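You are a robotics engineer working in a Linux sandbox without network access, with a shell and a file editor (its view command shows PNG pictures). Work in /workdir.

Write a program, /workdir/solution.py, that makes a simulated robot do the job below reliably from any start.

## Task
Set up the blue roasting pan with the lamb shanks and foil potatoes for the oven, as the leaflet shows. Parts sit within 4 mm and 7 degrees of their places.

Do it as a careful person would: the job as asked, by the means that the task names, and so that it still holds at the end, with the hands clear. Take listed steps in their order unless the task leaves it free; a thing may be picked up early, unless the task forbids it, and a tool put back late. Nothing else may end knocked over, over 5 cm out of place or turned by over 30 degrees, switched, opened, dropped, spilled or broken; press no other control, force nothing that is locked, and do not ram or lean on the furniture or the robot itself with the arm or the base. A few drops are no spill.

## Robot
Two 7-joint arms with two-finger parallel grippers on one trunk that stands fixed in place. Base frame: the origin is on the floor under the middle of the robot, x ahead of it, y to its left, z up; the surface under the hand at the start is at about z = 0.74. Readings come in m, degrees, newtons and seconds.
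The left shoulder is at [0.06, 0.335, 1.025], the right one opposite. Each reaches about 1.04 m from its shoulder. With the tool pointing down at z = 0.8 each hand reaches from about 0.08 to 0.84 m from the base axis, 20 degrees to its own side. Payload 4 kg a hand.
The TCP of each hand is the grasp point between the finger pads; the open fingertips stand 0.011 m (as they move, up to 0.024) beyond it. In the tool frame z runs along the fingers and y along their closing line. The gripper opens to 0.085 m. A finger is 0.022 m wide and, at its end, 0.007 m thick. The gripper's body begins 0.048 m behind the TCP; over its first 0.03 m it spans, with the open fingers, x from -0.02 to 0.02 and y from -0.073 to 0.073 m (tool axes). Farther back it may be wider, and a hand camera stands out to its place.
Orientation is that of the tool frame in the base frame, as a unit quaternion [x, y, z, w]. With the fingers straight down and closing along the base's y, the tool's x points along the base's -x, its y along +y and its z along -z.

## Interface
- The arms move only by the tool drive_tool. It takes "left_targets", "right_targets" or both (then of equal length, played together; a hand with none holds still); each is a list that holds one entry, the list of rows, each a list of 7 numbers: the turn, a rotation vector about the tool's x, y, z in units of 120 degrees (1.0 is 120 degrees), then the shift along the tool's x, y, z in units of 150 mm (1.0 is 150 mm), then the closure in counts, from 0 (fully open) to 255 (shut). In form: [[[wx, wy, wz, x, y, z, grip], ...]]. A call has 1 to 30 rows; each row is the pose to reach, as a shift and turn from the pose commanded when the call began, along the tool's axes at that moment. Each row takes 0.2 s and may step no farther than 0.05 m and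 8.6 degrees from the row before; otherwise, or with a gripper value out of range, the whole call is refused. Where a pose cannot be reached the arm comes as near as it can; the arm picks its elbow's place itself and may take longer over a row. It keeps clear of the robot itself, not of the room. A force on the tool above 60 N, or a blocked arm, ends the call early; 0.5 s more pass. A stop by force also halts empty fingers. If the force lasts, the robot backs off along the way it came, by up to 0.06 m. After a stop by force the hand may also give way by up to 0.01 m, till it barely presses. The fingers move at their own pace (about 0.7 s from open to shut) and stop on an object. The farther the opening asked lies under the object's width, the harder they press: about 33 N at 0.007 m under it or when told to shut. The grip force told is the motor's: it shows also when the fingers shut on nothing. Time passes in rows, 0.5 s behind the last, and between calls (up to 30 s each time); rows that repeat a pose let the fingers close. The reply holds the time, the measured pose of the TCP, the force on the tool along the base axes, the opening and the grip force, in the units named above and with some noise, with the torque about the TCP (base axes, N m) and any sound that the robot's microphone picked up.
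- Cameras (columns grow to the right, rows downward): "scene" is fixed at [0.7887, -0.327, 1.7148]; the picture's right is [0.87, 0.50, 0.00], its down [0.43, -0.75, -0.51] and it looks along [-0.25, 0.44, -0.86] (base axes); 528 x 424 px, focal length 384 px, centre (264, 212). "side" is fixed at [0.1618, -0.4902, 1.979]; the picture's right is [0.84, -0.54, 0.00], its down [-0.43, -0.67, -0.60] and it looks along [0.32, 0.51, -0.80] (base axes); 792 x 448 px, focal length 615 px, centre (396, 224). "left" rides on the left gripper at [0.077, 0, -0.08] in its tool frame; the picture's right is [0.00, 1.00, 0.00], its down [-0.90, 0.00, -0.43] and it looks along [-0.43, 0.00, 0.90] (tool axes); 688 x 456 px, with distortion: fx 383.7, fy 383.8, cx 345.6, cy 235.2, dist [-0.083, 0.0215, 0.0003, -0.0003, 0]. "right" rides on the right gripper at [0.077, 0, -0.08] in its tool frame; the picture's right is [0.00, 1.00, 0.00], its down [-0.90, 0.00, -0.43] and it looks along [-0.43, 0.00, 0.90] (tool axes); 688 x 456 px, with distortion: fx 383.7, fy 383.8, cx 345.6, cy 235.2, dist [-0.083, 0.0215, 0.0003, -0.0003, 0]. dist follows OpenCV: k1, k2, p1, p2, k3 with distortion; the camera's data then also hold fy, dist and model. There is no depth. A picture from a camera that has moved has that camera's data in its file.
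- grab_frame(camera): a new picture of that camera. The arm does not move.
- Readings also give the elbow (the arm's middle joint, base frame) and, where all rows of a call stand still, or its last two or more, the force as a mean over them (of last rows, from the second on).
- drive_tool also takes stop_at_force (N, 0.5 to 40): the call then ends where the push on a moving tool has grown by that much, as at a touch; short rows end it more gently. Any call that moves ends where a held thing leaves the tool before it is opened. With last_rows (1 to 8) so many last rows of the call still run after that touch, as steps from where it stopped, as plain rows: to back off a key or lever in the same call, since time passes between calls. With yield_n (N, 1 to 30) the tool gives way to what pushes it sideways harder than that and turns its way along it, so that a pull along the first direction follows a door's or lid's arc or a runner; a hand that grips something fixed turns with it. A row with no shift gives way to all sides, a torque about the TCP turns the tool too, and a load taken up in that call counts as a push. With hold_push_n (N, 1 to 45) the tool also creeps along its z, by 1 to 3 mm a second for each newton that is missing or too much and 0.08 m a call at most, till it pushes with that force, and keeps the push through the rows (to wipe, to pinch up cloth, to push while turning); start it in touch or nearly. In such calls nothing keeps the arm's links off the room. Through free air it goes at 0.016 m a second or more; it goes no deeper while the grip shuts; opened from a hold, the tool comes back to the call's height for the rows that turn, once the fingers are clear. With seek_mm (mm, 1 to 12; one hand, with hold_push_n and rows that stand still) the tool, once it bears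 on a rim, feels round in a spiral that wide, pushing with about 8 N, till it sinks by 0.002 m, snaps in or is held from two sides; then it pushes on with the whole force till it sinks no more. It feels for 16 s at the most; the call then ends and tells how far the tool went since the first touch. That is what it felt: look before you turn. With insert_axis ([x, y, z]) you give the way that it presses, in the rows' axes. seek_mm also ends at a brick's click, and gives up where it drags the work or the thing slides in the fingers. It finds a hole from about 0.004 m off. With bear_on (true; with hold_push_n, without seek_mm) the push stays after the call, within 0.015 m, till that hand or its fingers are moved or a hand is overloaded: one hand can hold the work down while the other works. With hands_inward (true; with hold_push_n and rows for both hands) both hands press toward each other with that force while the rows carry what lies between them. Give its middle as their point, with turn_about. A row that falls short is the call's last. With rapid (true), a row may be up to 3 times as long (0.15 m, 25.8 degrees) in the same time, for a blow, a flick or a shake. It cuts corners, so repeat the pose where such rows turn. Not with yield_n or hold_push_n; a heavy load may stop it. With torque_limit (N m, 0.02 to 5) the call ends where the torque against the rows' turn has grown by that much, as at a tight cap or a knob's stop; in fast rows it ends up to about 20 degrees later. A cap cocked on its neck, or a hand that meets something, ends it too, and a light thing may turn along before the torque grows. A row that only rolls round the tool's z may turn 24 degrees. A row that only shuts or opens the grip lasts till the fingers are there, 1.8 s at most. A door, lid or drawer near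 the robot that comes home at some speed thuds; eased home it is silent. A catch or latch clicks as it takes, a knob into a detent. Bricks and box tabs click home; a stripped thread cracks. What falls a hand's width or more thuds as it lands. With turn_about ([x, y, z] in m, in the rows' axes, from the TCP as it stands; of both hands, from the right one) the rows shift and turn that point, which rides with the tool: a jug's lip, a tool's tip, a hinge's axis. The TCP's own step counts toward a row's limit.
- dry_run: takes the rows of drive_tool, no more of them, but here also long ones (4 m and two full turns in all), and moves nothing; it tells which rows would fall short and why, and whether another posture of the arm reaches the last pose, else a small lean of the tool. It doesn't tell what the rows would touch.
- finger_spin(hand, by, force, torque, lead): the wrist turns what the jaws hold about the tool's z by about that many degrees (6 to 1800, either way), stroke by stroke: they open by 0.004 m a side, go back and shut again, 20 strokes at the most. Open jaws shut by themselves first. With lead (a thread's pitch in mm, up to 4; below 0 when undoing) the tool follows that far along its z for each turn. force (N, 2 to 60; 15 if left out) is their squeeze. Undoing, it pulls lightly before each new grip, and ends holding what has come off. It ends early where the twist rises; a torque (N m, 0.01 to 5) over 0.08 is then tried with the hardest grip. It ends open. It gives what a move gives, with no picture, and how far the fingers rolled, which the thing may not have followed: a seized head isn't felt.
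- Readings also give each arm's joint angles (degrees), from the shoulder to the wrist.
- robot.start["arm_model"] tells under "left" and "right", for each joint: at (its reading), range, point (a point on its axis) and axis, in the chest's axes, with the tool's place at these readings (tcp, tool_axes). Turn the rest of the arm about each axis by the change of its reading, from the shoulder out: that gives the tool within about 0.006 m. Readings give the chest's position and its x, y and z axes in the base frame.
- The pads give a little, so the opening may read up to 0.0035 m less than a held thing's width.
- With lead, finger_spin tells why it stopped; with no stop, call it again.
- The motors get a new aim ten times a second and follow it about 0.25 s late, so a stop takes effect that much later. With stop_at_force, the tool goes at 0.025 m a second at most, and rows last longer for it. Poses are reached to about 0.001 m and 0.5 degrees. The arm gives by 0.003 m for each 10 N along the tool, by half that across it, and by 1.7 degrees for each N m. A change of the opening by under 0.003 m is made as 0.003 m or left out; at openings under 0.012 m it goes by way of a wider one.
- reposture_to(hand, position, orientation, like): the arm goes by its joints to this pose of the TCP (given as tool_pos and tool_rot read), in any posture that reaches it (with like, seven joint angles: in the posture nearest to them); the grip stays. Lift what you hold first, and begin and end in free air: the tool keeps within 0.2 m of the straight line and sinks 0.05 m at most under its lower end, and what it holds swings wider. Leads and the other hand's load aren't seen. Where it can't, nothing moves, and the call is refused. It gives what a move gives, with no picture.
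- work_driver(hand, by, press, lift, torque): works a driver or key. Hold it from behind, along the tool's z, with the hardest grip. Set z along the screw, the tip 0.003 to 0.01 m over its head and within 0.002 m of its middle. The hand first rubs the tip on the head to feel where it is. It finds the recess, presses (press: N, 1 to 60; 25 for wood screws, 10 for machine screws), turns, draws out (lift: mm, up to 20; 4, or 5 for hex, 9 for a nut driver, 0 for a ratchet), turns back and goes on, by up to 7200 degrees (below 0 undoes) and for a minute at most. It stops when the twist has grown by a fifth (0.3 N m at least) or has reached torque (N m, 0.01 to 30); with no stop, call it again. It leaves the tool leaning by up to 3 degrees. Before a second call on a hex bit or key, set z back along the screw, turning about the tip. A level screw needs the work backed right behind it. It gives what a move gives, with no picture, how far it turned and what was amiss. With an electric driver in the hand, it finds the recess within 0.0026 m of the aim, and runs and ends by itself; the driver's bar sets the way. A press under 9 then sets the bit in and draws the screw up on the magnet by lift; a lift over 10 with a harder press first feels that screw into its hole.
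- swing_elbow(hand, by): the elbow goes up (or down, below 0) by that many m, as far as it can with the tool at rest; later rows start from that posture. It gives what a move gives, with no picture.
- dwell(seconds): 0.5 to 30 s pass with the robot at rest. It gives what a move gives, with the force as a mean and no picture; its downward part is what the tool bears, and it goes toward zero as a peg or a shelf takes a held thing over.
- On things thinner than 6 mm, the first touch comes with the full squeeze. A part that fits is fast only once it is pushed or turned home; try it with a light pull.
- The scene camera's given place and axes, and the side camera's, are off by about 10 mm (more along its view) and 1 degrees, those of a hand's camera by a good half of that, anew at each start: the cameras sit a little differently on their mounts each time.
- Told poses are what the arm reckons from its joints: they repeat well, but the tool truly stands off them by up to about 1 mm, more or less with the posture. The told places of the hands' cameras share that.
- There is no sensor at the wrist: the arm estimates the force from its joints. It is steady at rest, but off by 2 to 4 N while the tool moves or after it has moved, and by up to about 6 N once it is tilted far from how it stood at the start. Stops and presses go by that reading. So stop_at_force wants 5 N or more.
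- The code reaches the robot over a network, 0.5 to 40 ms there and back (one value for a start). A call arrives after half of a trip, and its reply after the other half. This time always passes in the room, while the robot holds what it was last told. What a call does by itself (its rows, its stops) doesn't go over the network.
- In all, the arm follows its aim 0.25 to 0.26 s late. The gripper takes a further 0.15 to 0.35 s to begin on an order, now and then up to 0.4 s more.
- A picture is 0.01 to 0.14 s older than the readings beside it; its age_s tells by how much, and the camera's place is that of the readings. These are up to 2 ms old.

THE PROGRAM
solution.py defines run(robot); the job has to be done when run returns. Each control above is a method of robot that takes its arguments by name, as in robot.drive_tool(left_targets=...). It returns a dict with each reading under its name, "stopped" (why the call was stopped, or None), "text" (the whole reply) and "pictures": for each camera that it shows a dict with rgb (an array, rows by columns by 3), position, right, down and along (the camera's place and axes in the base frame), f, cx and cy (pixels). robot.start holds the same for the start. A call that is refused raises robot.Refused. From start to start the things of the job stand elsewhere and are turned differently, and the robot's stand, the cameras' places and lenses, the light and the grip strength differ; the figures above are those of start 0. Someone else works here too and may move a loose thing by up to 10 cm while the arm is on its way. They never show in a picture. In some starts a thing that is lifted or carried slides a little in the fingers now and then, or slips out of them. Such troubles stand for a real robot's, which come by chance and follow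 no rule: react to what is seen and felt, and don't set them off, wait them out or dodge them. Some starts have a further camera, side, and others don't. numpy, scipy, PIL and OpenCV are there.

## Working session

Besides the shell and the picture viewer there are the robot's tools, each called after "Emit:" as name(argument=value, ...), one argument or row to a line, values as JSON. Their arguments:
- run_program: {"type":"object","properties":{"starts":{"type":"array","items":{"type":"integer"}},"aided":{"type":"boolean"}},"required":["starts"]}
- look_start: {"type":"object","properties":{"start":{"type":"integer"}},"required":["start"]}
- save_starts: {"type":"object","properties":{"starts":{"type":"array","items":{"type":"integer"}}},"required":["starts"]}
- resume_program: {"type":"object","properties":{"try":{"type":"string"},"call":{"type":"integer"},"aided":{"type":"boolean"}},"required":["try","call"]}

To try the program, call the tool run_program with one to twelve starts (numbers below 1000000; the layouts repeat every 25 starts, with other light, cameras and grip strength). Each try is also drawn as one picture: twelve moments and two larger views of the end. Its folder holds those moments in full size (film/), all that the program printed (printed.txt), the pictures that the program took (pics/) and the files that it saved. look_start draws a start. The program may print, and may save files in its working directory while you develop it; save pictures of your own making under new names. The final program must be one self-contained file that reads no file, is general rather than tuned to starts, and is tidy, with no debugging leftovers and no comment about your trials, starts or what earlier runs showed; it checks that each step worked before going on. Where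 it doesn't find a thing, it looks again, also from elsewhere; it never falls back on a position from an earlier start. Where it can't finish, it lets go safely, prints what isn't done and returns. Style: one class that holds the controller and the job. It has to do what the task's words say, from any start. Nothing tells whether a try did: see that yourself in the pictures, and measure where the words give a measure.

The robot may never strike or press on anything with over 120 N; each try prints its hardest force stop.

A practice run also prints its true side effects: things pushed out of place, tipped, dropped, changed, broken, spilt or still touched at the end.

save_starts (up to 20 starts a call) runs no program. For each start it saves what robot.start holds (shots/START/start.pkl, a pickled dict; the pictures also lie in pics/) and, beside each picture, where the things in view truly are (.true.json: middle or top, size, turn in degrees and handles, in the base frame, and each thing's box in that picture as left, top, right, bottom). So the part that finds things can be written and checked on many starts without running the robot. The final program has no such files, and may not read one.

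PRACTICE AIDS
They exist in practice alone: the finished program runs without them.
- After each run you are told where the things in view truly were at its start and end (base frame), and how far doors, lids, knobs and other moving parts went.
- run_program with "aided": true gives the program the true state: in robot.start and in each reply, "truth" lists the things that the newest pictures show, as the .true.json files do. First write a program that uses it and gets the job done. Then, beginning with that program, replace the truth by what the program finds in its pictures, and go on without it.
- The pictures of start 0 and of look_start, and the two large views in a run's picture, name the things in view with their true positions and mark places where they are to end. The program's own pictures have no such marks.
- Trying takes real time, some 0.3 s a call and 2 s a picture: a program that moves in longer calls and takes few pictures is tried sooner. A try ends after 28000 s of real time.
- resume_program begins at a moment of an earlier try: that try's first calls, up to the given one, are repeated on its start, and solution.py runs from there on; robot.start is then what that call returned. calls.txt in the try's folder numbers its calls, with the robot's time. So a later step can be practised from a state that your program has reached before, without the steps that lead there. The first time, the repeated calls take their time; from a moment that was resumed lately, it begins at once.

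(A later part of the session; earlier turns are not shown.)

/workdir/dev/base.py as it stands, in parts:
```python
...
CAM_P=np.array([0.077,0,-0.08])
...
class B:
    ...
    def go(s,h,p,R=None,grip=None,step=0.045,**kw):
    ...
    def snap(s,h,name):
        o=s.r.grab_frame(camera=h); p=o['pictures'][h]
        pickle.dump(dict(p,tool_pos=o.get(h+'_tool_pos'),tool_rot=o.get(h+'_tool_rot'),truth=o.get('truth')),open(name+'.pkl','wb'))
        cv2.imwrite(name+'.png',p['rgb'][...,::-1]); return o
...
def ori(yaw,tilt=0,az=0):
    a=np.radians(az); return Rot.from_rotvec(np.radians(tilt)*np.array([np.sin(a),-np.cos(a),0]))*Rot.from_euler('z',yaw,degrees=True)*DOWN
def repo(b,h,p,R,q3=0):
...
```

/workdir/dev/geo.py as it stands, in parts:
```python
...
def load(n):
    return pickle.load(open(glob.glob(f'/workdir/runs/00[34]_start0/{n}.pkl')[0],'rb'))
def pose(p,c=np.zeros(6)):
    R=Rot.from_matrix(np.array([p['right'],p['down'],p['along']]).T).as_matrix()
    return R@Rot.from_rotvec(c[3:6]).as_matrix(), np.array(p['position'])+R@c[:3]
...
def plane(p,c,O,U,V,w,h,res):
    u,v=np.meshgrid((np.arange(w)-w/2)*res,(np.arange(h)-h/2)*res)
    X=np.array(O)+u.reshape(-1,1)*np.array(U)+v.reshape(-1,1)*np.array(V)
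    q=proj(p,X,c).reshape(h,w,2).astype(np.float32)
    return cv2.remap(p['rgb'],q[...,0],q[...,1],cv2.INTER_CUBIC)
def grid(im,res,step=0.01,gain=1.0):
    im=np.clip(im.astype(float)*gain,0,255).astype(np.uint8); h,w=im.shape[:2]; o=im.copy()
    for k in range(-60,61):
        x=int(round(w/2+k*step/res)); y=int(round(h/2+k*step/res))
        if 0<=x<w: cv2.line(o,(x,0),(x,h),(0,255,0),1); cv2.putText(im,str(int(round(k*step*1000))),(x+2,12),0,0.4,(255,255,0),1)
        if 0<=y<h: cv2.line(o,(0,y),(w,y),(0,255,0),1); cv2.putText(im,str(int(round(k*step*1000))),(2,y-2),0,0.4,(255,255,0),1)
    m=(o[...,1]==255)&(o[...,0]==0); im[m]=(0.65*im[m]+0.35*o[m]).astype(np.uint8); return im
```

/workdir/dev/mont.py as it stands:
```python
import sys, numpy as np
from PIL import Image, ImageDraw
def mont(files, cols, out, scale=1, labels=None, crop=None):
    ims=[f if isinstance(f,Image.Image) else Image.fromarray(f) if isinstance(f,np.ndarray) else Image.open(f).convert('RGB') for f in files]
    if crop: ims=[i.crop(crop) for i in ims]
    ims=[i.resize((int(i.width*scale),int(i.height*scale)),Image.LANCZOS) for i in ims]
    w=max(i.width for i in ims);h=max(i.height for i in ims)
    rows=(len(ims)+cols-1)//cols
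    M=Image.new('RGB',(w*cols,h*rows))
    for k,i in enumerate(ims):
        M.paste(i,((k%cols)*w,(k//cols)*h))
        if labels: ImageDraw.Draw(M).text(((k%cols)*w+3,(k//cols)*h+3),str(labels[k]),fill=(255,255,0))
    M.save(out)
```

View /workdir/view/a.png

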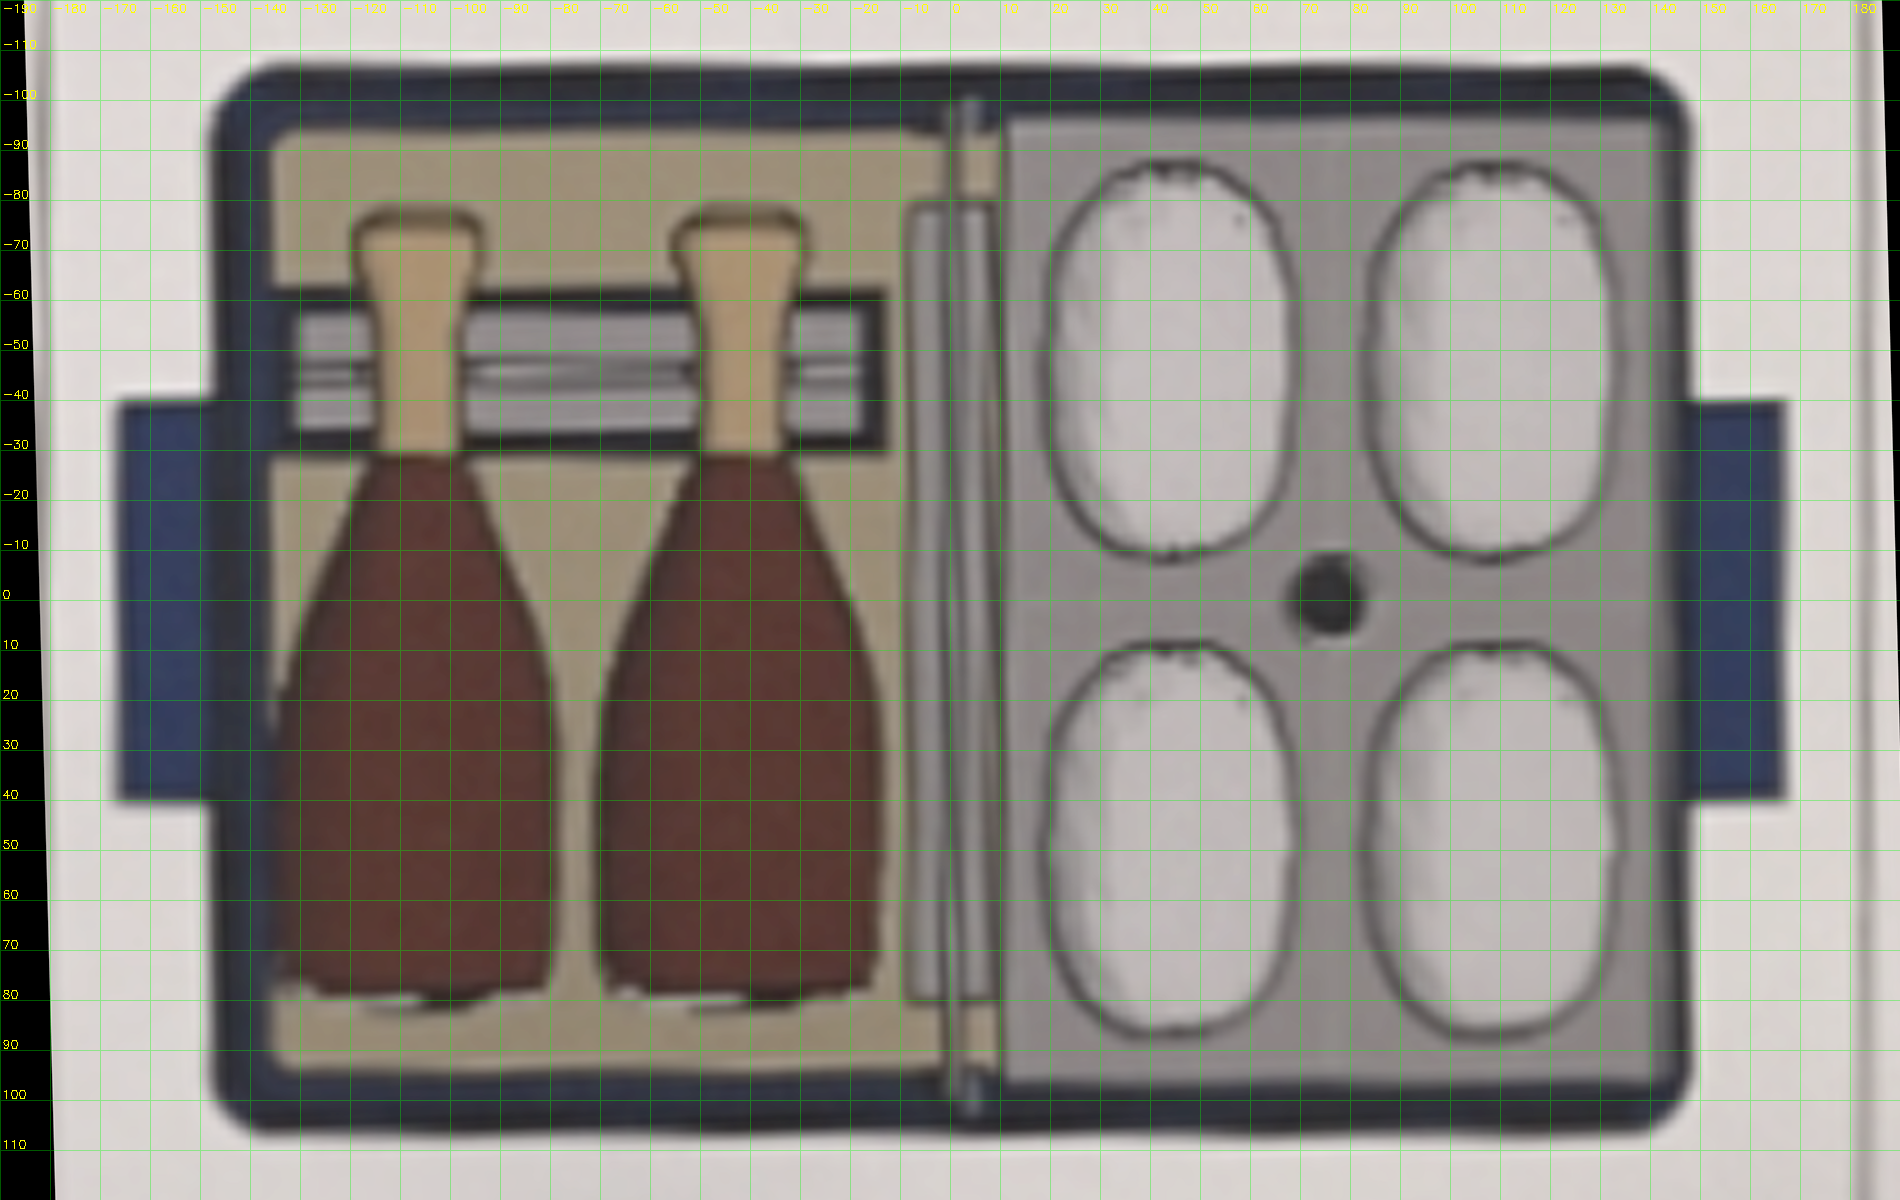

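View /workdir/view/b.png

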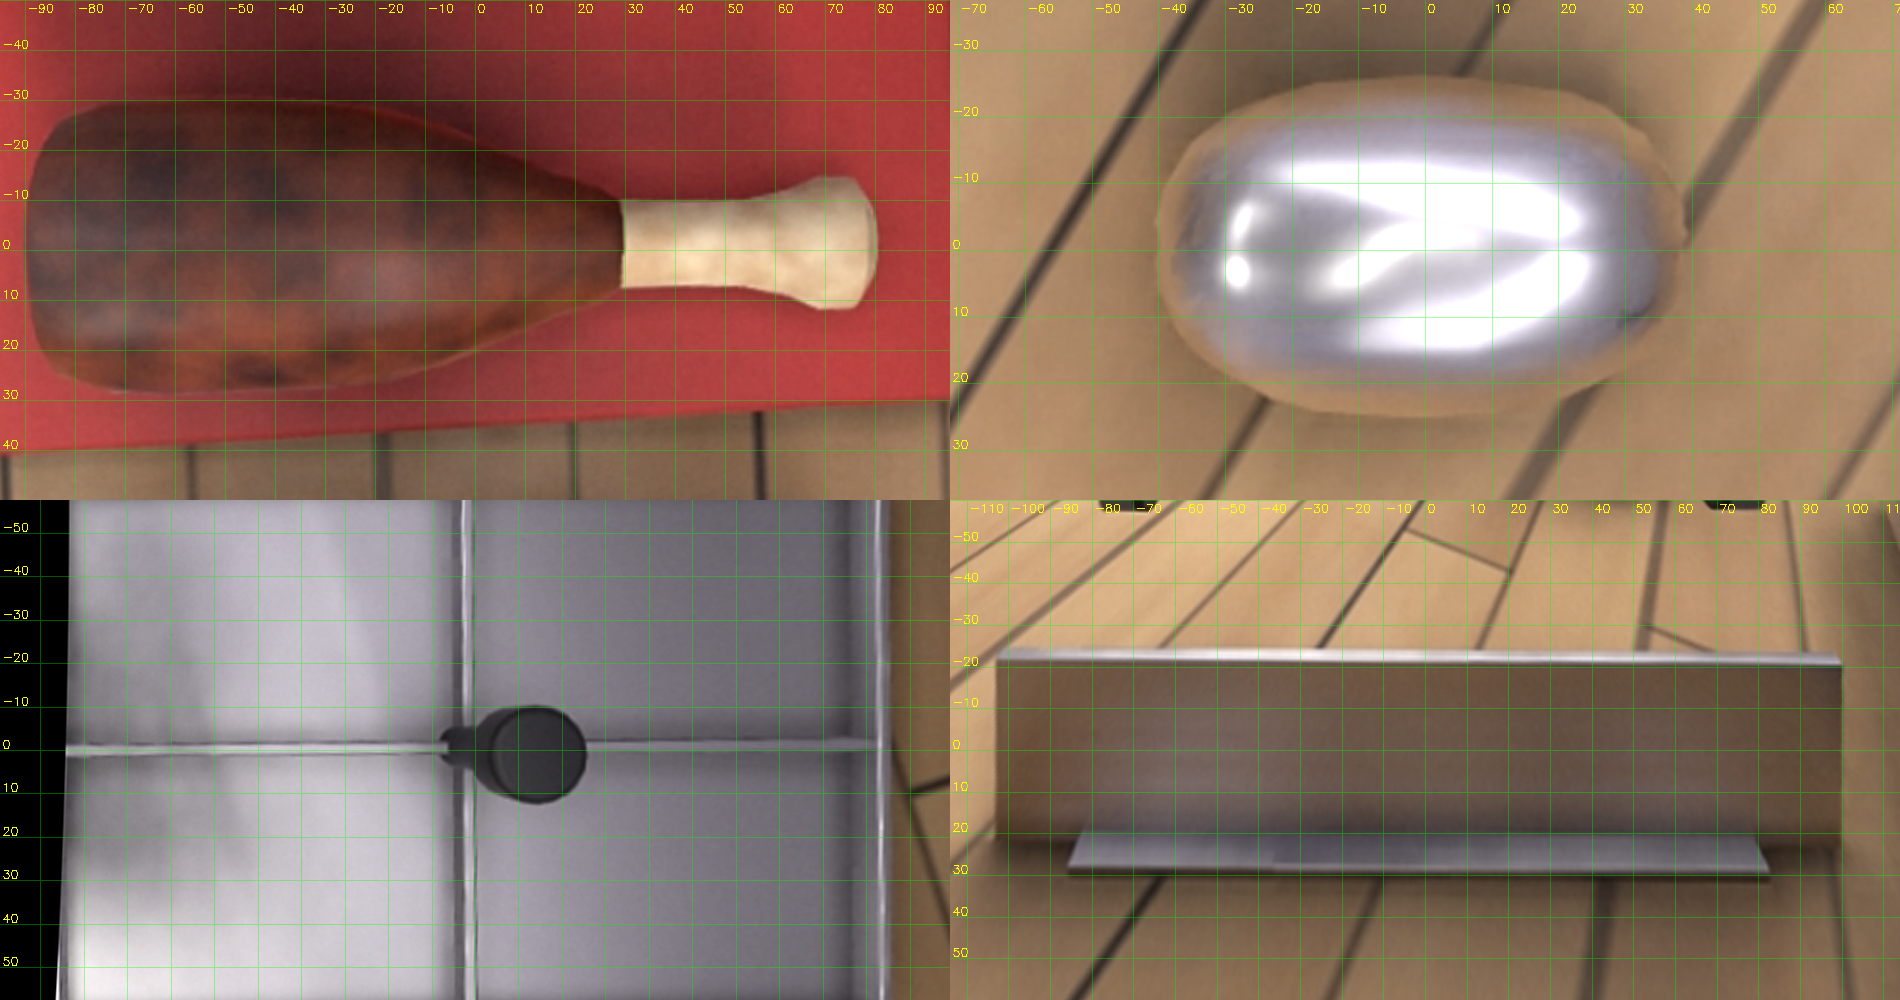

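```bash
cd /workdir; ls runs/004_start0/pics | head -14 | tr '\n' ' '; cat dev/base.py > solution.py; cat >> solution.py <<'E'
def run(robot):
    b=B(robot)
    repo(b,'right',[0.4,-0.35,1.05],ori(180))
    h='left'
    repo(b,h,[0.55,0.2,1.0],ori(180))
    T=np.array([0.55,0.15,0.92])
    RL=ori(90,50,-90)
    b.go(h,T,RL)
    R=ori(270,65,90)
    a=R.apply([-0.43,0,0.903]); c=T-RL.apply([0,0,0.02])-a*0.21
    repo(b,'right',c-R.apply(CAM_P)-a*0.1,R)
    b.go('right',c-R.apply(CAM_P),R)
    for g in (0,85,200):
        o=b.go(h,b.pose[h][0],grip=g); o=robot.dwell(seconds=1); print(g,o['left_opening'],o['left_tool_pos'],o['left_tool_rot']); b.snap('right',f'g{g}');b.snap('left',f'lg{g}')
    b.go('right',c-R.apply(CAM_P)-a*0.12,R)
    b.go(h,T-RL.apply([0,0,-0.06]),RL,grip=85); b.snap('right','gfar');b.snap('left','lgfar')
    b.go(h,T-RL.apply([0,0,-0.06]),RL*Rot.from_euler('z',-90,degrees=True),grip=85); b.snap('right','gside');b.snap('left','lgside')
    o=robot.dry_run(left_targets=[[[0,0,0,0,0,-1,0],[0,0,0,0,0,-6,0]]]); print(o)
E
```

```text
000_left.json 000_left.png 000_right.json 000_right.png 000_scene.json 000_scene.png 000_side.json 000_side.png 006_left.json 006_left.png 008_left.json 008_left.png 011_left.json 011_left.png 
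```

Emit:
run_program(
  starts=[0],
  aided=true,
)

```text
start 0: the program ran to its end; ended at 39 s after 25 calls; force stops 0; side effects: none; picture: runs/005_start0/film.png
truly, at the start (base frame, m): pan divider middle [0.452, 0.362, 0.762], turned -118.0 degrees; bone rest middle [0.474, 0.587, 0.761], turned -55.0 degrees; potato rack middle [0.886, 0.007, 0.768], turned 72.0 degrees; lamb shank middle [0.714, 0.693, 0.779], turned 15.0 degrees; lamb shank middle [0.697, 0.565, 0.779], turned -2.0 degrees; foil-wrapped potato middle [0.457, 0.188, 0.764], turned -149.0 degrees; foil-wrapped potato middle [0.405, -0.036, 0.764], turned 85.0 degrees; foil-wrapped potato middle [0.699, 0.019, 0.764], turned -40.0 degrees; foil-wrapped potato middle [0.569, 0.072, 0.764], turned 139.0 degrees; red meat board middle [0.695, 0.611, 0.745], turned -89.0 degrees; blue roasting pan middle [0.68, 0.315, 0.766], turned -90.0 degrees; flame ring middle [0.58, -0.22, 0.746], turned -90.0 degrees; leaflet middle [0.935, 0.35, 0.873], turned -92.0 degrees
truly, at the end (base frame, m): pan divider middle [0.452, 0.362, 0.762], turned -118.0 degrees; bone rest middle [0.474, 0.587, 0.761], turned -55.0 degrees; potato rack middle [0.886, 0.007, 0.768], turned 72.0 degrees; lamb shank middle [0.714, 0.693, 0.779], turned 15.0 degrees; lamb shank middle [0.697, 0.565, 0.779], turned -2.0 degrees; foil-wrapped potato middle [0.457, 0.188, 0.764], turned -149.0 degrees; foil-wrapped potato middle [0.405, -0.036, 0.764], turned 85.0 degrees; foil-wrapped potato middle [0.699, 0.019, 0.764], turned -40.0 degrees; foil-wrapped potato middle [0.569, 0.072, 0.764], turned 139.0 degrees; blue roasting pan middle [0.68, 0.315, 0.766], turned -90.0 degrees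; flame ring middle [0.58, -0.22, 0.746], turned -90.0 degrees; spill dish middle [0.736, -0.213, 0.749], turned -90.0 degrees; gas knob middle [0.513, -0.31, 0.752], turned -90.0 degrees
8.0, 95.8, -19.6, 39.3, 103.2] el [0.3572, 0.505, 1.266] None []
left go [0.55   0.104  0.8814] err [-0.6  0.4  0.4] F [-2.0, -0.3, 0.1] J [-18.0, 48.0, -26.7, 96.4, -43.8, 47.7, 32.4] el [0.3539, 0.4318, 1.308] None []
{'stopped': None, 'text': 'left hand would fall short: row 2 (row 2: joint 6 at its end (1 is at the shoulder); short by 0.436 m and 0.0 degrees; no clear posture reaches the last pose from here)', 'left hand would fall short': 'row 2 (row 2: joint 6 at its end (1 is at the shoulder); short by 0.436 m and 0.0 degrees; no clear posture reaches the last pose from here)', 'truth': [{'name': 'pan divider', 'centre': [0.452, 0.362, 0.762], 'size': [0.016, 0.202, 0.044], 'yaw': -118.0, 'tilt': 0, 'foot_top_z': [0.74, 0.784]}, {'name': 'bone rest', 'centre': [0.474, 0.587, 0.761], 'size': [0.116, 0.024, 0.042], 'yaw': -55.0, 'tilt': 0, 'foot_top_z': [0.74, 0.782]}, {'name': 'potato rack', 'centre': [0.886, 0.007, 0.768], 'size': [0.134, 0.194, 0.056], 'yaw': 72.0, 'tilt': 0, 'foot_top_z': [0.74, 0.796]}, {'name': 'lamb shank', 'centre': [0.714, 0.693, 0.779], 'size': [0.159, 0.058, 0.058], 'yaw': 15.0, 'tilt': 0, 'foot_top_z': [0.75, 0.808]}, {'name': 'lamb shank', 'centre': [0.697, 0.565, 0.779], 'size': [0.159, 0.058, 0.058], 'yaw': -2.0, 'tilt': 0, 'foot_top_z': [0.75, 0.808]}, {'name': 'foil-wrapped potato', 'centre': [0.457, 0.188, 0.764], 'size': [0.08, 0.052, 0.048], 'yaw': -149.0, 'tilt': 0, 'foot_top_z': [0.74, 0.787]}, {'name': 'foil-wrapped potato', 'centre': [0.405, -0.036, 0.764], 'size': [0.08, 0.052, 0.048], 'yaw': 85.0, 'tilt': 0, 'foot_top_z': [0.74, 0.787]}, {'name':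 'foil-wrapped potato', 'centre': [0.699, 0.019, 0.764], 'size': [0.08, 0.052, 0.048], 'yaw': -40.0, 'tilt': 0, 'foot_top_z': [0.74, 0.787]}, {'name': 'foil-wrapped potato', 'centre': [0.569, 0.072, 0.764], 'size': [0.08, 0.052, 0.048], 'yaw': 139.0, 'tilt': 0, 'foot_top_z': [0.74, 0.787]}, {'name': 'blue roasting pan', 'centre': [0.68, 0.315, 0.766], 'size': [0.34, 0.214, 0.052], 'yaw': -90.0, 'tilt': 0, 'foot_top_z': [0.74, 0.792]}, {'name': 'flame ring', 'centre': [0.58, -0.22, 0.746], 'size': [0.104, 0.104, 0.012], 'yaw': -90.0, 'tilt': 0, 'foot_top_z': [0.74, 0.752]}, {'name': 'spill dish', 'centre': [0.736, -0.213, 0.749], 'size': [0.138, 0.138, 0.019], 'yaw': -90.0, 'tilt': 0, 'foot_top_z': [0.74, 0.759]}, {'name': 'gas knob', 'centre': [0.513, -0.31, 0.752], 'size': [0.036, 0.036, 0.025], 'yaw': -90.0, 'tilt': 0, 'foot_top_z': [0.74, 0.765]}], 'pictures': {}}
```

```bash
cd /workdir/dev; head -c 1500 ../runs/005_start0/printed.txt | cut -c1-170; cat > m3.py <<'E'
from geo import *
from mont import *
from base import ori
c=np.zeros(6)
L=lambda n: pickle.load(open(f'../runs/005_start0/{n}.pkl','rb'))
T=np.array([0.55,0.15,0.92]); RL=ori(90,50,-90)
M=RL.as_matrix()
ims=[grid(plane(L(n),c,T-M[:,2]*0.03+M[:,0]*s,M[:,1],M[:,2],900,600,0.0002),0.0002,gain=2.2) for n,s in(('g0',0),('g85',0))]
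T2=T+M[:,2]*0.06
ims.append(grid(plane(L('gfar'),c,T2-M[:,2]*0.09,M[:,1],M[:,2],900,600,0.0004),0.0004,0.02,gain=1.5))
M=(RL*Rot.from_euler('z',-90,degrees=True)).as_matrix()
ims.append(grid(plane(L('gside'),c,T2-M[:,2]*0.09,M[:,0],M[:,2],900,600,0.0004),0.0004,0.02,gain=1.5))
mont(ims,2,'../view/a.png')
c=np.load('c0.npy')
im=plane(load('w0'),c,[0.45,0.72,0.74],[1,0,0],[0,1,0],200,100,0.001).astype(float).mean(1)
for k in range(60,85,2): print(0.67+k*0.001,im[k].round())
E
python3 m3.py
```

```text
repo right [ -4.   5.  -0. 100.   0.  74.   4.] 4.509747244882934e-16
  -> [0.1, 5.0, 4.0, 100.7, -0.3, 74.3, 4.0] [0.3997, -0.35, 1.0496] 7.3 None
repo left [ 15.  29.  -0.  76.  -0.  75. -15.] 2.9893669801409083e-16
  -> [14.5, 29.2, -0.3, 76.0, 0.1, 75.0, -14.8] [0.5505, 0.1996, 0.9998] 14.4 None
left go [0.55 0.15 0.92] err [-0.1  0.1  0.8] F [-2.2, -1.1, 1.1] J [-34.9, 51.6, -48.7, 93.9, -19.5, 47.8, 103.3] el [0.3241, 0.5231, 1.2901] None []
repo right [  7.  34.  -0.  91. -72.  71. 120.] 4.449557262054371e-16
  -> [4.8, 33.5, -2.6, 90.6, -70.9, 69.8, 119.0] [0.5497, 0.0072, 1.0685] 24.1 None
right go [0.55   0.0716 0.9912] err [-0.2 -0.4 -0.4] F [1.5, 0.2, 0.5] J [10.9, 41.6, -4.6, 92.6, -78.2, 60.8, 128.4] el [0.335, -0.2831, 1.34] None []
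left go [0.55 0.15 0.92] err [0.4 0.9 0.3] F [-2.0, -0.2, 1.8] J [-34.8, 51.5, -48.6, 93.9, -19.5, 47.7, 103.1] el [0.3241, 0.5231, 1.2901] None []
0 0.0851 [0.5504, 0.1509, 0.9203] [-0.64, 0.64, -0.3, -0.3]
left go [0.55 0.15 0.92] err [0.4 0.9 0.3] F [-1.8, -0.3, 1.8] J [-34.8, 51.5, -48.6, 93.9, -19.5, 47.7, 103.1] el [0.3241, 0.5231, 1.2901] None []
85 0.0573 [0.5504, 0.1509, 0.9203] [-0.64, 0.64, -0.3, -0.3]
left go [0.55 0.15 0.92] err [0.4 0.9 0.3] F [-1.9, -0.3, 1.9] J [-34.8, 51.5, -48.6, 93.9, -19.5, 47.7, 103.1] el [0.3241, 0.5231, 1.2901] None []
200 0.0182 [0.5504, 0.1509, 0.9203] [-0.64, 0.64, -0.3, -0.3]
right go [ 0.55   -0.0048  1.0838] err [-0.6 -0.5 -0.2] F [1.7, 0.3, -0.3] J [3.6, 32.2, -2.3, 89.9, -69.9, 71.7, 1
0.73 [29. 27. 30.]
0.732 [33. 31. 35.]
0.734 [68. 66. 72.]
0.736 [88. 85. 93.]
0.738 [102.  97. 107.]
0.74 [103.  98. 107.]
0.742 [102.  97. 106.]
0.744 [104.  99. 108.]
0.746 [107. 102. 111.]
0.748 [110. 105. 115.]
0.75 [113. 107. 117.]
0.752 [115. 110. 120.]
0.754 [117. 111. 122.]
```

View /workdir/view/a.png

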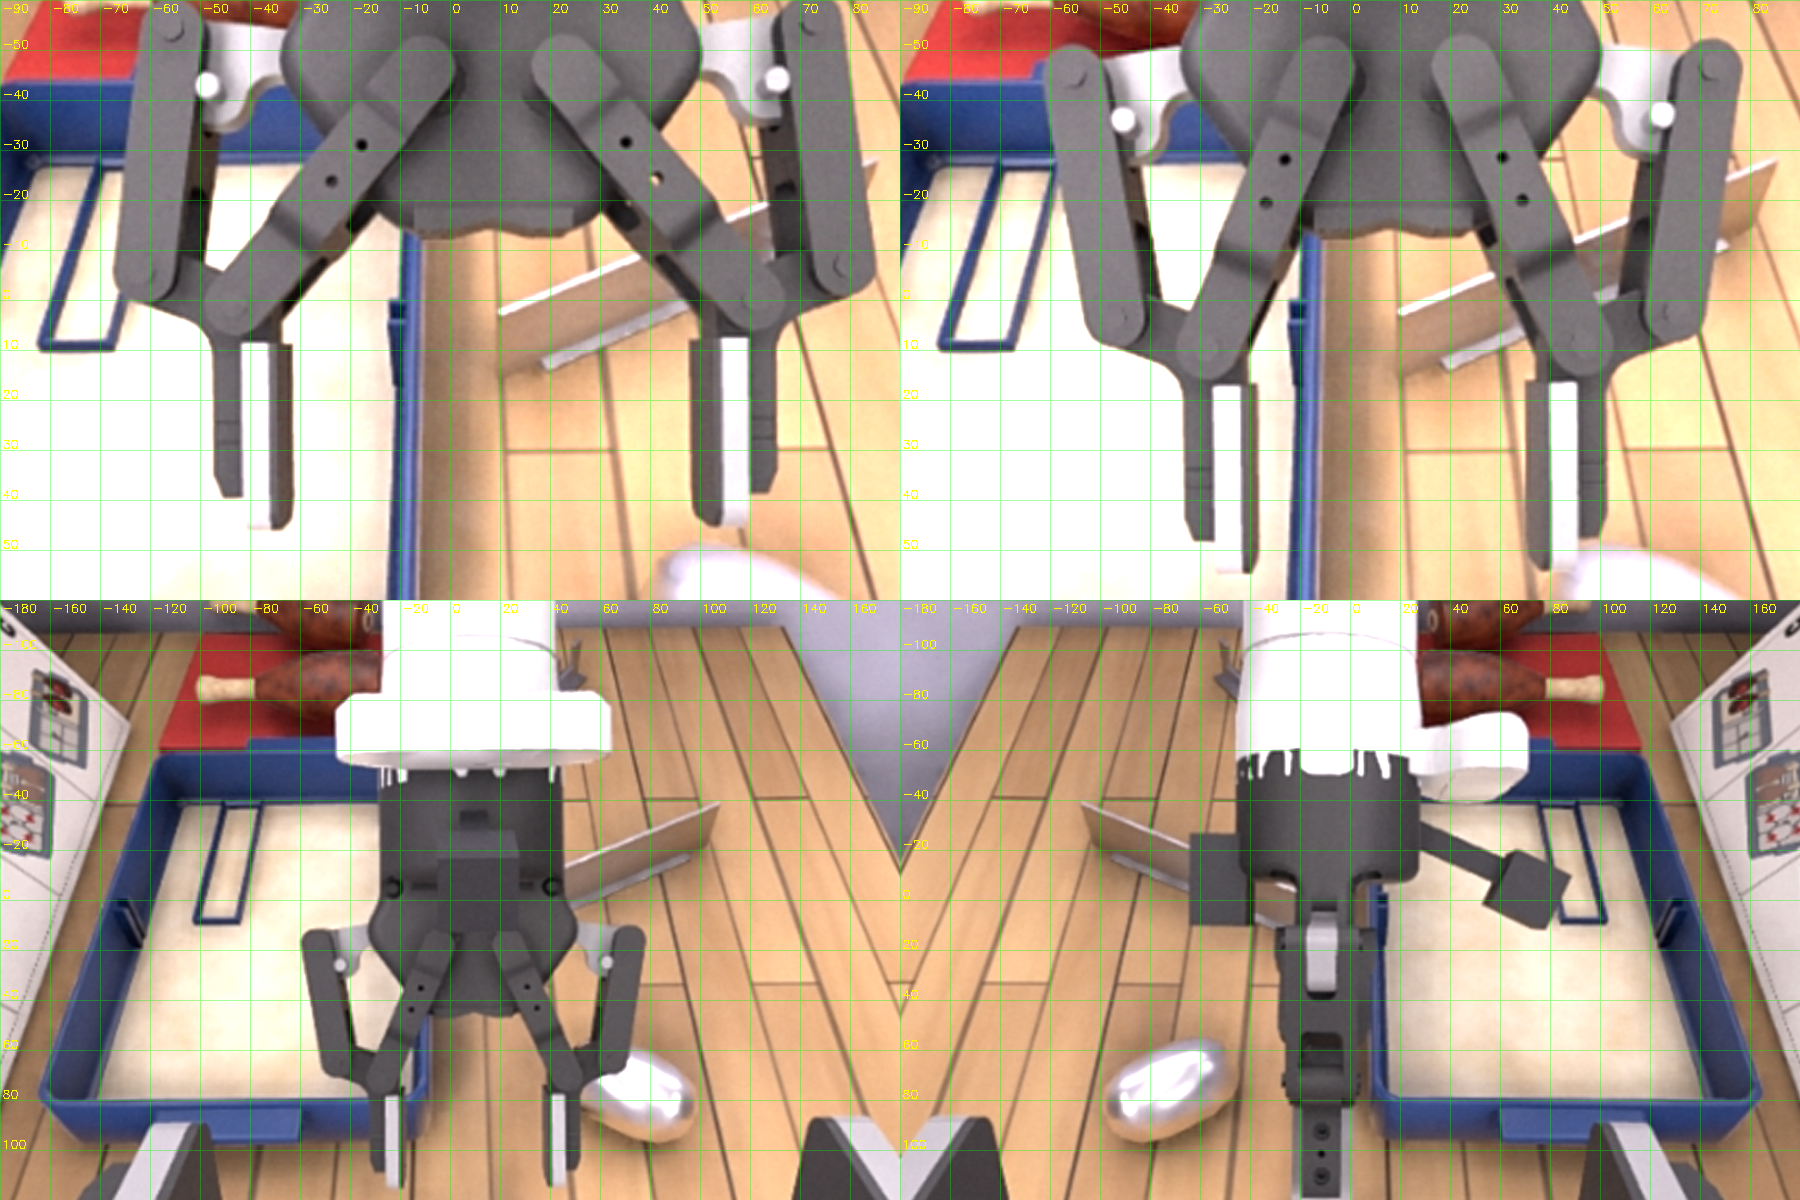

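```bash
cd /workdir; cat dev/base.py > solution.py; cat >> solution.py <<'E'
def run(robot):
    b=B(robot)
    repo(b,'right',[0.4,-0.35,1.05],ori(180))
    h='left'
    repo(b,h,[0.6,0.3,1.0],ori(180))
    import io,contextlib
    def go(*a,**k):
        with contextlib.redirect_stdout(io.StringIO()): return b.go(h,*a,**k)
    def touch(p,tag):
        o=go(p,step=0.003,stop_at_force=6); o2=robot.dwell(seconds=0.5)
        print(tag,np.array(o2['left_tool_pos'])-[0.68,0.315,0.74],o2['left_force'],o2['left_opening'],(o['stopped'] or '')[:90]); return np.array(o2['left_tool_pos'])
    go([0.64,0.25,0.86],grip=85)
    go([0.64,0.25,0.78]); p=touch([0.64,0.25,0.755],'floor'); zf=p[2]
    for up in (0.043,0.036,0.028,0.02,0.012):
        go([0.64,0.25,zf+up]); go([0.64,0.315-0.085,zf+up]); touch([0.64,0.315-0.12,zf+up],f'wall {up}')
    go([0.64,0.25,zf+0.02]); go([0.64,0.315+0.085,zf+0.02]); touch([0.64,0.315+0.12,zf+0.02],'wallL 0.02')
    go([0.64,0.35,zf+0.02]); go([0.60,0.35,zf+0.02]); touch([0.57,0.35,zf+0.02],'wall near')
    go([0.64,0.35,zf+0.02]);go([0.64,0.35,0.85],grip=255); go([0.64,0.35,0.78]);touch([0.64,0.35,0.755],'floor closed')
    go([0.64,0.35,0.85],grip=0); go([0.64,0.35,0.77]);touch([0.64,0.35,0.745],'floor open')
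    go([0.64,0.35,0.85],grip=85); go([0.55,0.25,0.85]); go([0.55,0.2,0.78]);touch([0.55,0.2,0.745],'table')
    o=go([0.55,0.2,0.85])
    for g in (20,40,60,80,100,130,170,200,220,235,245):
        o=go([0.55,0.2,0.85],grip=g); print(g,o['left_opening'],o['time_s'],end='; ')
E
```

```text
(no output)
```

Emit:
run_program(
  starts=[0],
)

```text
start 0: the program ran to its end; ended at 93 s after 60 calls; force stops 0; side effects: none; picture: runs/006_start0/film.png
truly, at the start (base frame, m): pan divider middle [0.452, 0.362, 0.762], turned -118.0 degrees; bone rest middle [0.474, 0.587, 0.761], turned -55.0 degrees; potato rack middle [0.886, 0.007, 0.768], turned 72.0 degrees; lamb shank middle [0.714, 0.693, 0.779], turned 15.0 degrees; lamb shank middle [0.697, 0.565, 0.779], turned -2.0 degrees; foil-wrapped potato middle [0.457, 0.188, 0.764], turned -149.0 degrees; foil-wrapped potato middle [0.405, -0.036, 0.764], turned 85.0 degrees; foil-wrapped potato middle [0.699, 0.019, 0.764], turned -40.0 degrees; foil-wrapped potato middle [0.569, 0.072, 0.764], turned 139.0 degrees; red meat board middle [0.695, 0.611, 0.745], turned -89.0 degrees; blue roasting pan middle [0.68, 0.315, 0.766], turned -90.0 degrees; flame ring middle [0.58, -0.22, 0.746], turned -90.0 degrees; leaflet middle [0.935, 0.35, 0.873], turned -92.0 degrees
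truly, at the end (base frame, m): pan divider middle [0.452, 0.362, 0.762], turned -118.0 degrees; bone rest middle [0.474, 0.587, 0.761], turned -55.0 degrees; potato rack middle [0.886, 0.007, 0.768], turned 72.0 degrees; lamb shank middle [0.714, 0.693, 0.779], turned 15.0 degrees; lamb shank middle [0.697, 0.565, 0.779], turned -2.0 degrees; foil-wrapped potato middle [0.404, 0.123, 0.764], turned -149.0 degrees; foil-wrapped potato middle [0.405, -0.036, 0.764], turned 85.0 degrees; foil-wrapped potato middle [0.699, 0.019, 0.764], turned -40.0 degrees; foil-wrapped potato middle [0.569, 0.072, 0.764], turned 139.0 degrees; blue roasting pan middle [0.68, 0.315, 0.766], turned -90.0 degrees; gas jet middle [0.515, -0.37, 0.749], turned -90.0 degrees; gas knob middle [0.513, -0.31, 0.752], turned -90.0 degrees; inner crown middle [0.513, -0.497, 0.748], turned -90.0 degrees; flame ring middle [0.58, -0.22, 0.746], turned -90.0 degrees; flame cap middle [0.508, -0.583, 0.747], turned -90.0 degrees; leaflet middle [0.935, 0.35, 0.873], turned -92.0 degrees
repo right [ -4.   5.  -0. 100.   0.  74.   4.] 4.509747244882934e-16
  -> [-0.2, 4.9, 4.1, 100.7, -0.6, 74.3, 4.4] [0.3998, -0.3506, 1.0503] 7.3 None
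repo left [ 3. 34. -0. 68. -0. 78. -3.] 1.2412670766236366e-16
  -> [2.1, 33.7, -1.4, 68.2, 0.5, 78.1, -3.6] [0.6001, 0.3004, 1.0003] 15.0 None
floor [-0.0407 -0.065   0.0243] [-0.9, -0.7, 1.3] 0.0573 stopped in row 8 (left hand): the force on the tool changed by as much as was asked; the c
wall 0.043 [-0.039  -0.1176  0.0657] [0.4, 4.3, 1.0] 0.0576 
wall 0.036 [-0.04  -0.104  0.06 ] [-2.1, 2.9, 2.9] 0.0573 stopped in row 10 (left hand): the force on the tool changed by as much as was asked; the 
wall 0.028 [-0.0395 -0.1038  0.0523] [0.5, 1.4, 0.4] 0.0573 stopped in row 9 (left hand): the force on the tool changed by as much as was asked; the c
wall 0.02 [-0.0401 -0.1038  0.0449] [-0.3, 1.5, 0.9] 0.0573 stopped in row 10 (left hand): the force on the tool changed by as much as was asked; the 
wall 0.012 [-0.0392 -0.1029  0.0364] [-1.2, 0.7, -0.8] 0.0573 stopped in row 10 (left hand): the force on the tool changed by as much as was asked; the 
wallL 0.02 [-0.0395  0.1039  0.0444] [-1.2, -2.2, 1.0] 0.0573 stopped in row 11 (left hand): the force on the tool changed by as much as was asked; the 
wall near [-0.083   0.035   0.0429] [0.7, -1.7, 1.8] 0.0573 stopped in row 3 (left hand): the force on the tool changed by as much as was asked; the c
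floor closed [-0.0403  0.0354  0.0285] [-0.4, 0.4, 0.6] 0.0 stopped in row 7 (left hand): the force on the tool changed by as much as was asked; the c
floor open [-0.0398  0.0348  0.0156] [-0.5, 1.1, 0.5] 0.0851 stopped in row 8 (left hand): the force on the tool changed by as much as was asked; the c
table [-0.1291 -0.1151  0.0191] [0.3, -1.2, 1.4] 0.0573 stopped in row 10 (left hand): the force on the tool changed by as much as was asked; the 
20 0.0784 82.1; 40 0.0723 83.2; 60 0.0653 84.3; 80 0.0582 85.2; 100 0.0525 86.3; 130 0.0413 87.4; 170 0.0285 88.5; 200 0.0182 89.7; 220 0.0115 90.8; 235 0.0067 91.9; 245 0.0038 93.2;
```

```bash
mkdir -p /workdir/src; cd /workdir; cat > src/aided1.py <<'E'
import math, pickle
from types import SimpleNamespace as Record
import cv2
import numpy as np
from scipy.spatial.transform import Rotation
MM=0.001
SHOULDER=np.array([0.06,0.335,1.025])
def frame(pos=(0,0,0), yaw=0.0, pitch=0.0, roll=0.0):
    T=np.eye(4); T[:3,:3]=Rotation.from_euler('ZYX',[yaw,pitch,roll],degrees=True).as_matrix(); T[:3,3]=pos; return T
inv=np.linalg.inv
def shifted(T,d):
    T=T.copy(); T[:3,3]+=d; return T
def wrap(a,p=360.): return (a+p/2)%p-p/2
FLIP=np.diag([1.,-1,-1])
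def attitude(yaw,lean):
    return (Rotation.from_rotvec([lean[1],-lean[0],0],degrees=True)*Rotation.from_euler('z',yaw,degrees=True)).as_matrix()@FLIP
def split(R):
    z=R[:,2]; h=math.hypot(z[0],z[1]); lean=z[:2]/max(h,1e-9)*math.degrees(math.atan2(h,-z[2]))
    Q=attitude(0,lean).T@R
    return math.degrees(math.atan2(-Q[1,0],Q[0,0])),lean
def tool(pos,yaw=0,lean=(0,0)):
    T=np.eye(4); T[:3,:3]=attitude(yaw,lean); T[:3,3]=pos; return T
def bearing(p): return math.degrees(math.atan2(p[1]-SHOULDER[1],p[0]-SHOULDER[0]))
def unit(a): return np.array([math.cos(math.radians(a)),math.sin(math.radians(a))])
def tip(w): return math.sqrt(0.05715**2-(w/2-0.0055)**2)-0.0329
def reach(T): return np.linalg.norm(T[:3,3]-0.3095*T[:3,2]-SHOULDER)
NAMES={'pan divider':('divider',90),'bone rest':('rest',0),'potato rack':('rack',90),'lamb shank':('shank',0),'foil-wrapped potato':('potato',0),'blue roasting pan':('pan',90)}
class Job:
    def __init__(s,robot):
        s.robot=robot; s.reply=robot.start; s.opening=0.085; s.n=0; s.log=[]; s.truth=robot.start['truth']
    def call(s,name,**k):
        o=getattr(s.robot,name)(**k); s.n+=1
        if name=='grab_frame':
            s.truth=o['truth']; s.log.append((s.n,s.tag,o['truth'],s.measured(),s.reply['left_opening'])); pickle.dump(s.log,open('log.pkl','wb'))
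        else: s.reply=o
        for l in o['text'].split('\n'):
            if not l.startswith(('time_s','left_','right_','chest','left joints','right joints','taken','stops so')) and 'as was asked' not in l: print('      !',s.n,l[:200])
        return o
    def snap(s,tag,cam='left'):
        s.tag=tag; return s.call('grab_frame',camera=cam)
    def things(s,kind):
        return [Record(T=frame(t['centre'],t['yaw']+NAMES[t['name']][1]),tilt=t['tilt'],t=t) for t in s.truth if NAMES.get(t['name'],'x')[0]==kind]
    def near(s,kind,p):
        L=s.things(kind)
        return min(L,key=lambda t:np.linalg.norm(t.T[:3,3]-p)) if L else None
    def measured(s):
        T=np.eye(4); T[:3,:3]=Rotation.from_quat(s.reply['left_tool_rot']).as_matrix(); T[:3,3]=s.reply['left_tool_pos']; return T
    def rows(s,T,step):
        y,l=split(T[:3,:3]); y0=s.yaw; l0=split(s.T[:3,:3])[1]
        y=y0+wrap(y-y0); rel=y-bearing(T[:3,3])
        if rel>195: y-=360
        if rel<-180: y+=360
        d=T[:3,3]-s.T[:3,3]
        n=max(1,math.ceil(np.linalg.norm(d)/step),math.ceil((abs(y-y0)+np.linalg.norm(l-l0))/8))
        s.yaw=y
        return [tool(s.T[:3,3]+d*k/n,y0+(y-y0)*k/n,l0+(l-l0)*k/n) for k in range(1,n+1)]
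    def move(s,*Ts,step=0.04,guard=None,opening=None):
        if opening is not None: s.opening=opening
        g=float(np.clip(255*(1-s.opening/0.0855),0,255))
        T0=s.T; path=[]
        for T in Ts: path+=s.rows(T,step); s.T=T
        s.T=T0
        while path:
            part,path=path[:20],path[20:]
            rows=[]
            for T in part:
                D=inv(s.T)@T; rows.append([*map(float,Rotation.from_matrix(D[:3,:3]).as_rotvec(degrees=True)/120),*map(float,D[:3,3]/0.15),g])
            o=s.call('drive_tool',left_targets=[rows],**({'stop_at_force':guard} if guard else {}))
            s.T=part[-1]
            if o['stopped'] or 'out of reach' in o['text']:
                s.T=s.measured(); s.yaw+=wrap(split(s.T[:3,:3])[0]-s.yaw); return False
        return True
    def travel(s,T,z):
        def lim(p): return np.array([min(p[0],s.pan[0,3]+0.02),min(p[1],s.wall-0.15),max(p[2],z)])
        def at(T,p): T=T.copy(); T[:3,3]=p; return T
        a,b=s.T,T
        P=[at(a,[*a[:2,3],max(a[2,3],z)]),at(a,lim(a[:3,3])),at(b,lim(b[:3,3])),at(b,[*b[:2,3],max(b[2,3],z)]),b]
        Q=[];last=a
        for X in P:
            if not np.allclose(X,last,atol=1e-4): Q.append(X); last=X
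        return s.move(*Q) if Q else True
    def view(s,p,dist=0.24,yaw=None):
        az=bearing(p); best=None
        for lean in range(0,60,5):
            T=tool([0,0,0],az,lean*unit(az)); a=T[:3,:3]@[-0.43,0,0.903]
            T[:3,3]=p-a*dist-T[:3,:3]@[0.077,0,-0.08]; T[1,3]=min(T[1,3],s.wall-0.11)
            if 0.3<reach(T)<0.7 and (best is None or abs(lean-20)<best[0]): best=(abs(lean-20),T)
        return best[1]
    def grasp(s,point,w,over,roll=0,pitch=0,yaw=0):
        G=frame(point,yaw)@frame(roll=roll)@frame(pitch=pitch); G[:3,:3]=G[:3,:3]@FLIP
        return G@frame([0,0,over-tip(w)])
    def report(s,tag,kind,goal):
        t=s.near(kind,goal[:3,3])
        if t is None: print(tag,'not in view'); return
        D=inv(goal)@t.T
        print(f'   {tag} t={s.reply["time_s"]} err',np.round(D[:3,3]*1000,1),'yaw',round(wrap(math.degrees(math.atan2(D[1,0],D[0,0])),180)),'tilt',t.tilt,'open',s.reply['left_opening'])
    def do(s,kind,T,goal,w,pre,point,over,roll,rel):
        for attempt in range(4):
            s.travel(s.view(T[:3,3]),0.88); s.snap('look '+kind)
            t=s.near(kind,T[:3,3])
            if t is None: print('lost',kind); return
            T=t.T
            if t.tilt>5: print(kind,'tilted',t.t)
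            if t.tilt>60: return
            best=None
            for flip in ((0,) if kind=='shank' else (0,180)):
              for gyaw in (range(-90,90,10) if kind=='rack' else (0,)):
                for pitch in (range(0,-60,-5) if kind=='rack' else (0,-5,-10,-15,-20,5,10,15,20)):
                  for pf in ((0,180) if kind in('rest','rack') else (0,)):
                    G=s.grasp(point,w,over,roll,pitch,gyaw); A=T@frame(yaw=flip)@G; Bp=goal@frame(yaw=pf)@G
                    if max(reach(A),reach(shifted(A,[0,0,0.08])),reach(Bp),reach(shifted(Bp,[0,0,0.08])))>0.722: continue
                    c=abs(pitch)+0.1*sum(abs(wrap(split(X[:3,:3])[0]-bearing(X[:3,3]))) for X in (A,Bp))
                    if best is None or c<best[0]: best=(c,G,A,Bp,flip,pf,pitch)
            if best is None: print('unreachable',kind); return
            c,G,A,Bp,flip,pf,pitch=best
            if kind=='shank' and T[1,3]>s.wall-0.06-(0.03 if roll==0 else 0): print('skip wall shank'); return
            s.opening=pre
            s.travel(shifted(A,[0,0,0.05]),0.88); s.snap('hover '+kind)
            t=s.near(kind,T[:3,3])
            if t is None or np.linalg.norm(t.T[:3,3]-T[:3,3])>0.003: print(kind,'moved at hover',t and t.T[:3,3]-T[:3,3]); continue
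            ok=s.move(A,guard=10); s.snap('down '+kind)
            t=s.near(kind,T[:3,3])
            if t is None or np.linalg.norm(t.T[:3,3]-T[:3,3])>0.003: print(kind,'moved at down',t and t.T[:3,3]-T[:3,3]); continue
            s.move(s.T,opening=0); print(kind,'pitch',pitch,'ok',ok,'grip',s.reply['left_opening'],s.reply['left_finger_force'],s.reply['left_joint angles'])
            s.snap('grip '+kind); s.report('grip',kind,s.measured()@inv(G))
            s.move(shifted(s.T,[0,0,0.08]),step=0.02); s.snap('lift '+kind); s.report('lift',kind,s.measured()@inv(G))
            if s.reply['left_opening']<w*0.6: print('DROP at lift',s.near(kind,T[:3,3])); s.move(s.T,opening=pre); continue
            ok=s.travel(shifted(Bp,[0,0,0.065]),Bp[2,3]+0.075); s.snap('above '+kind); s.report('above',kind,s.measured()@inv(G))
            if s.reply['left_opening']<w*0.6:
                s.snap('drop','scene'); t=s.near(kind,s.T[:3,3]); print('DROP carry',t and t.t); s.move(s.T,opening=pre)
                if t: T=t.T
                continue
            t=s.near(kind,s.T[:3,3]); 
            if t is not None:
                d=t.T[:3,3]-(s.measured()@inv(G))[:3,3]
                if np.linalg.norm(d)>0.002: Bp=shifted(Bp,-d); s.move(shifted(Bp,[0,0,0.065]))
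            Bp=shifted(Bp,np.r_[(s.T-s.measured())[:2,3],0])
            ok=s.move(shifted(Bp,[0,0,0.008]),guard=8) and s.move(shifted(Bp,[0,0,-0.001]),step=0.002,guard=7)
            print('   set',ok,np.round((s.measured()-Bp)[:3,3]*1000,1),s.reply['left_force'],s.reply['left_joint angles'])
            s.snap('set '+kind); s.report('set',kind,goal)
            s.move(s.T,opening=rel); s.snap('open '+kind); s.report('open',kind,goal)
            s.move(s.T@frame([0,0,-0.05]),step=0.01); s.opening=0.085
            s.travel(s.view(goal[:3,3]),0.88); s.snap('check '+kind); s.report('END',kind,goal)
            return
    def run(s):
        s.call('reposture_to',hand='right',position=[0.35,-0.42,1.08],orientation=[1,0,0,0],like=[-15,0,0,100,0,80,15])
        s.T=tool([0.5,0.335,1.08],0,(15,0)); s.yaw=0
        s.call('reposture_to',hand='left',position=s.T[:3,3].tolist(),orientation=Rotation.from_matrix(s.T[:3,:3]).as_quat().tolist(),like=[0,15,0,95,0,55,0])
        print(s.reply['time_s'],s.reply['left_joint angles'],s.reply['right_joint angles'])
        seen={}
        def note():
            for t in s.truth:
                if t['name'] in NAMES: seen[(t['name'],round(t['centre'][0],2),round(t['centre'][1],2))]=t
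        note()
        for p,l in (([0.52,0.335,1.1],(20,0)),([0.45,0.55,1.08],(15,0)),([0.45,0.1,1.08],(15,0)),([0.68,0.1,1.05],(30,-10)),([0.66,0.55,1.05],(25,10))):
            s.move(tool(p,bearing(p)*0.3,l)); s.snap('survey'); note()
        s.truth=list(seen.values()); parts={k:s.things(k) for k in('pan','divider','rest','rack','shank','potato')}
        if not parts['pan']:
            b=[t for t in s.robot.start['truth'] if t['name']=='flame ring'][0]['centre']; s.pan=frame([b[0]+0.1,b[1]+0.535,0.745])
        else: s.pan=frame([*parts['pan'][0].T[:2,3],0.745])
        s.wall=s.pan[1,3]+0.419
        P=s.pan[:3,3]
        for yaw,lean,d in((0,25,0.3),(-80,12,0.28),(80,12,0.28),(0,0,0.22)):
            T=tool([0,0,0],yaw,(lean,0)); T[:3,3]=P-T[:3,:3]@[-0.43,0,0.903]*d-T[:3,:3]@[0.077,0,-0.08]
            s.move(T); s.snap('pan')
        g=lambda x,y,z,yaw=0: s.pan@frame([x*MM,y*MM,z*MM],yaw)
        s.do('divider',parts['divider'][0].T,g(0,0,22),0.003,0.02,[0,0,0],6*MM,0,0.02)
        s.do('rest',parts['rest'][0].T,g(46,76,21,90),0.003,0.02,[0,0,0],-1*MM,0,0.02)
        s.do('rack',parts['rack'][0].T,g(0,-77,28),0.018,0.04,[0,0,20*MM],12*MM,0,0.04)
        sh=sorted(parts['shank'],key=lambda t:-t.T[1,3])
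        s.do('shank',sh[0].T,g(0,109,29),0.056,0.072,[-15*MM,0,0],5*MM,20,0.06)
        s.do('shank',sh[1].T,g(0,43,29),0.052,0.072,[-5*MM,0,0],4*MM,0,0.056)
        for t,(x,y,r) in zip(parts['potato'],((48,-110,-20),(-48,-110,-20),(48,-44,0),(-48,-44,0))):
            s.do('potato',t.T,g(x,y,27),0.051,0.068,[0,0,0],5*MM,r,0.055)
        s.travel(s.view(P,0.3),0.9); s.snap('final')
def run(robot):
    np.set_printoptions(suppress=True,precision=4)
    Job(robot).run()
E
cp src/aided1.py solution.py
```

```text
(no output)
```

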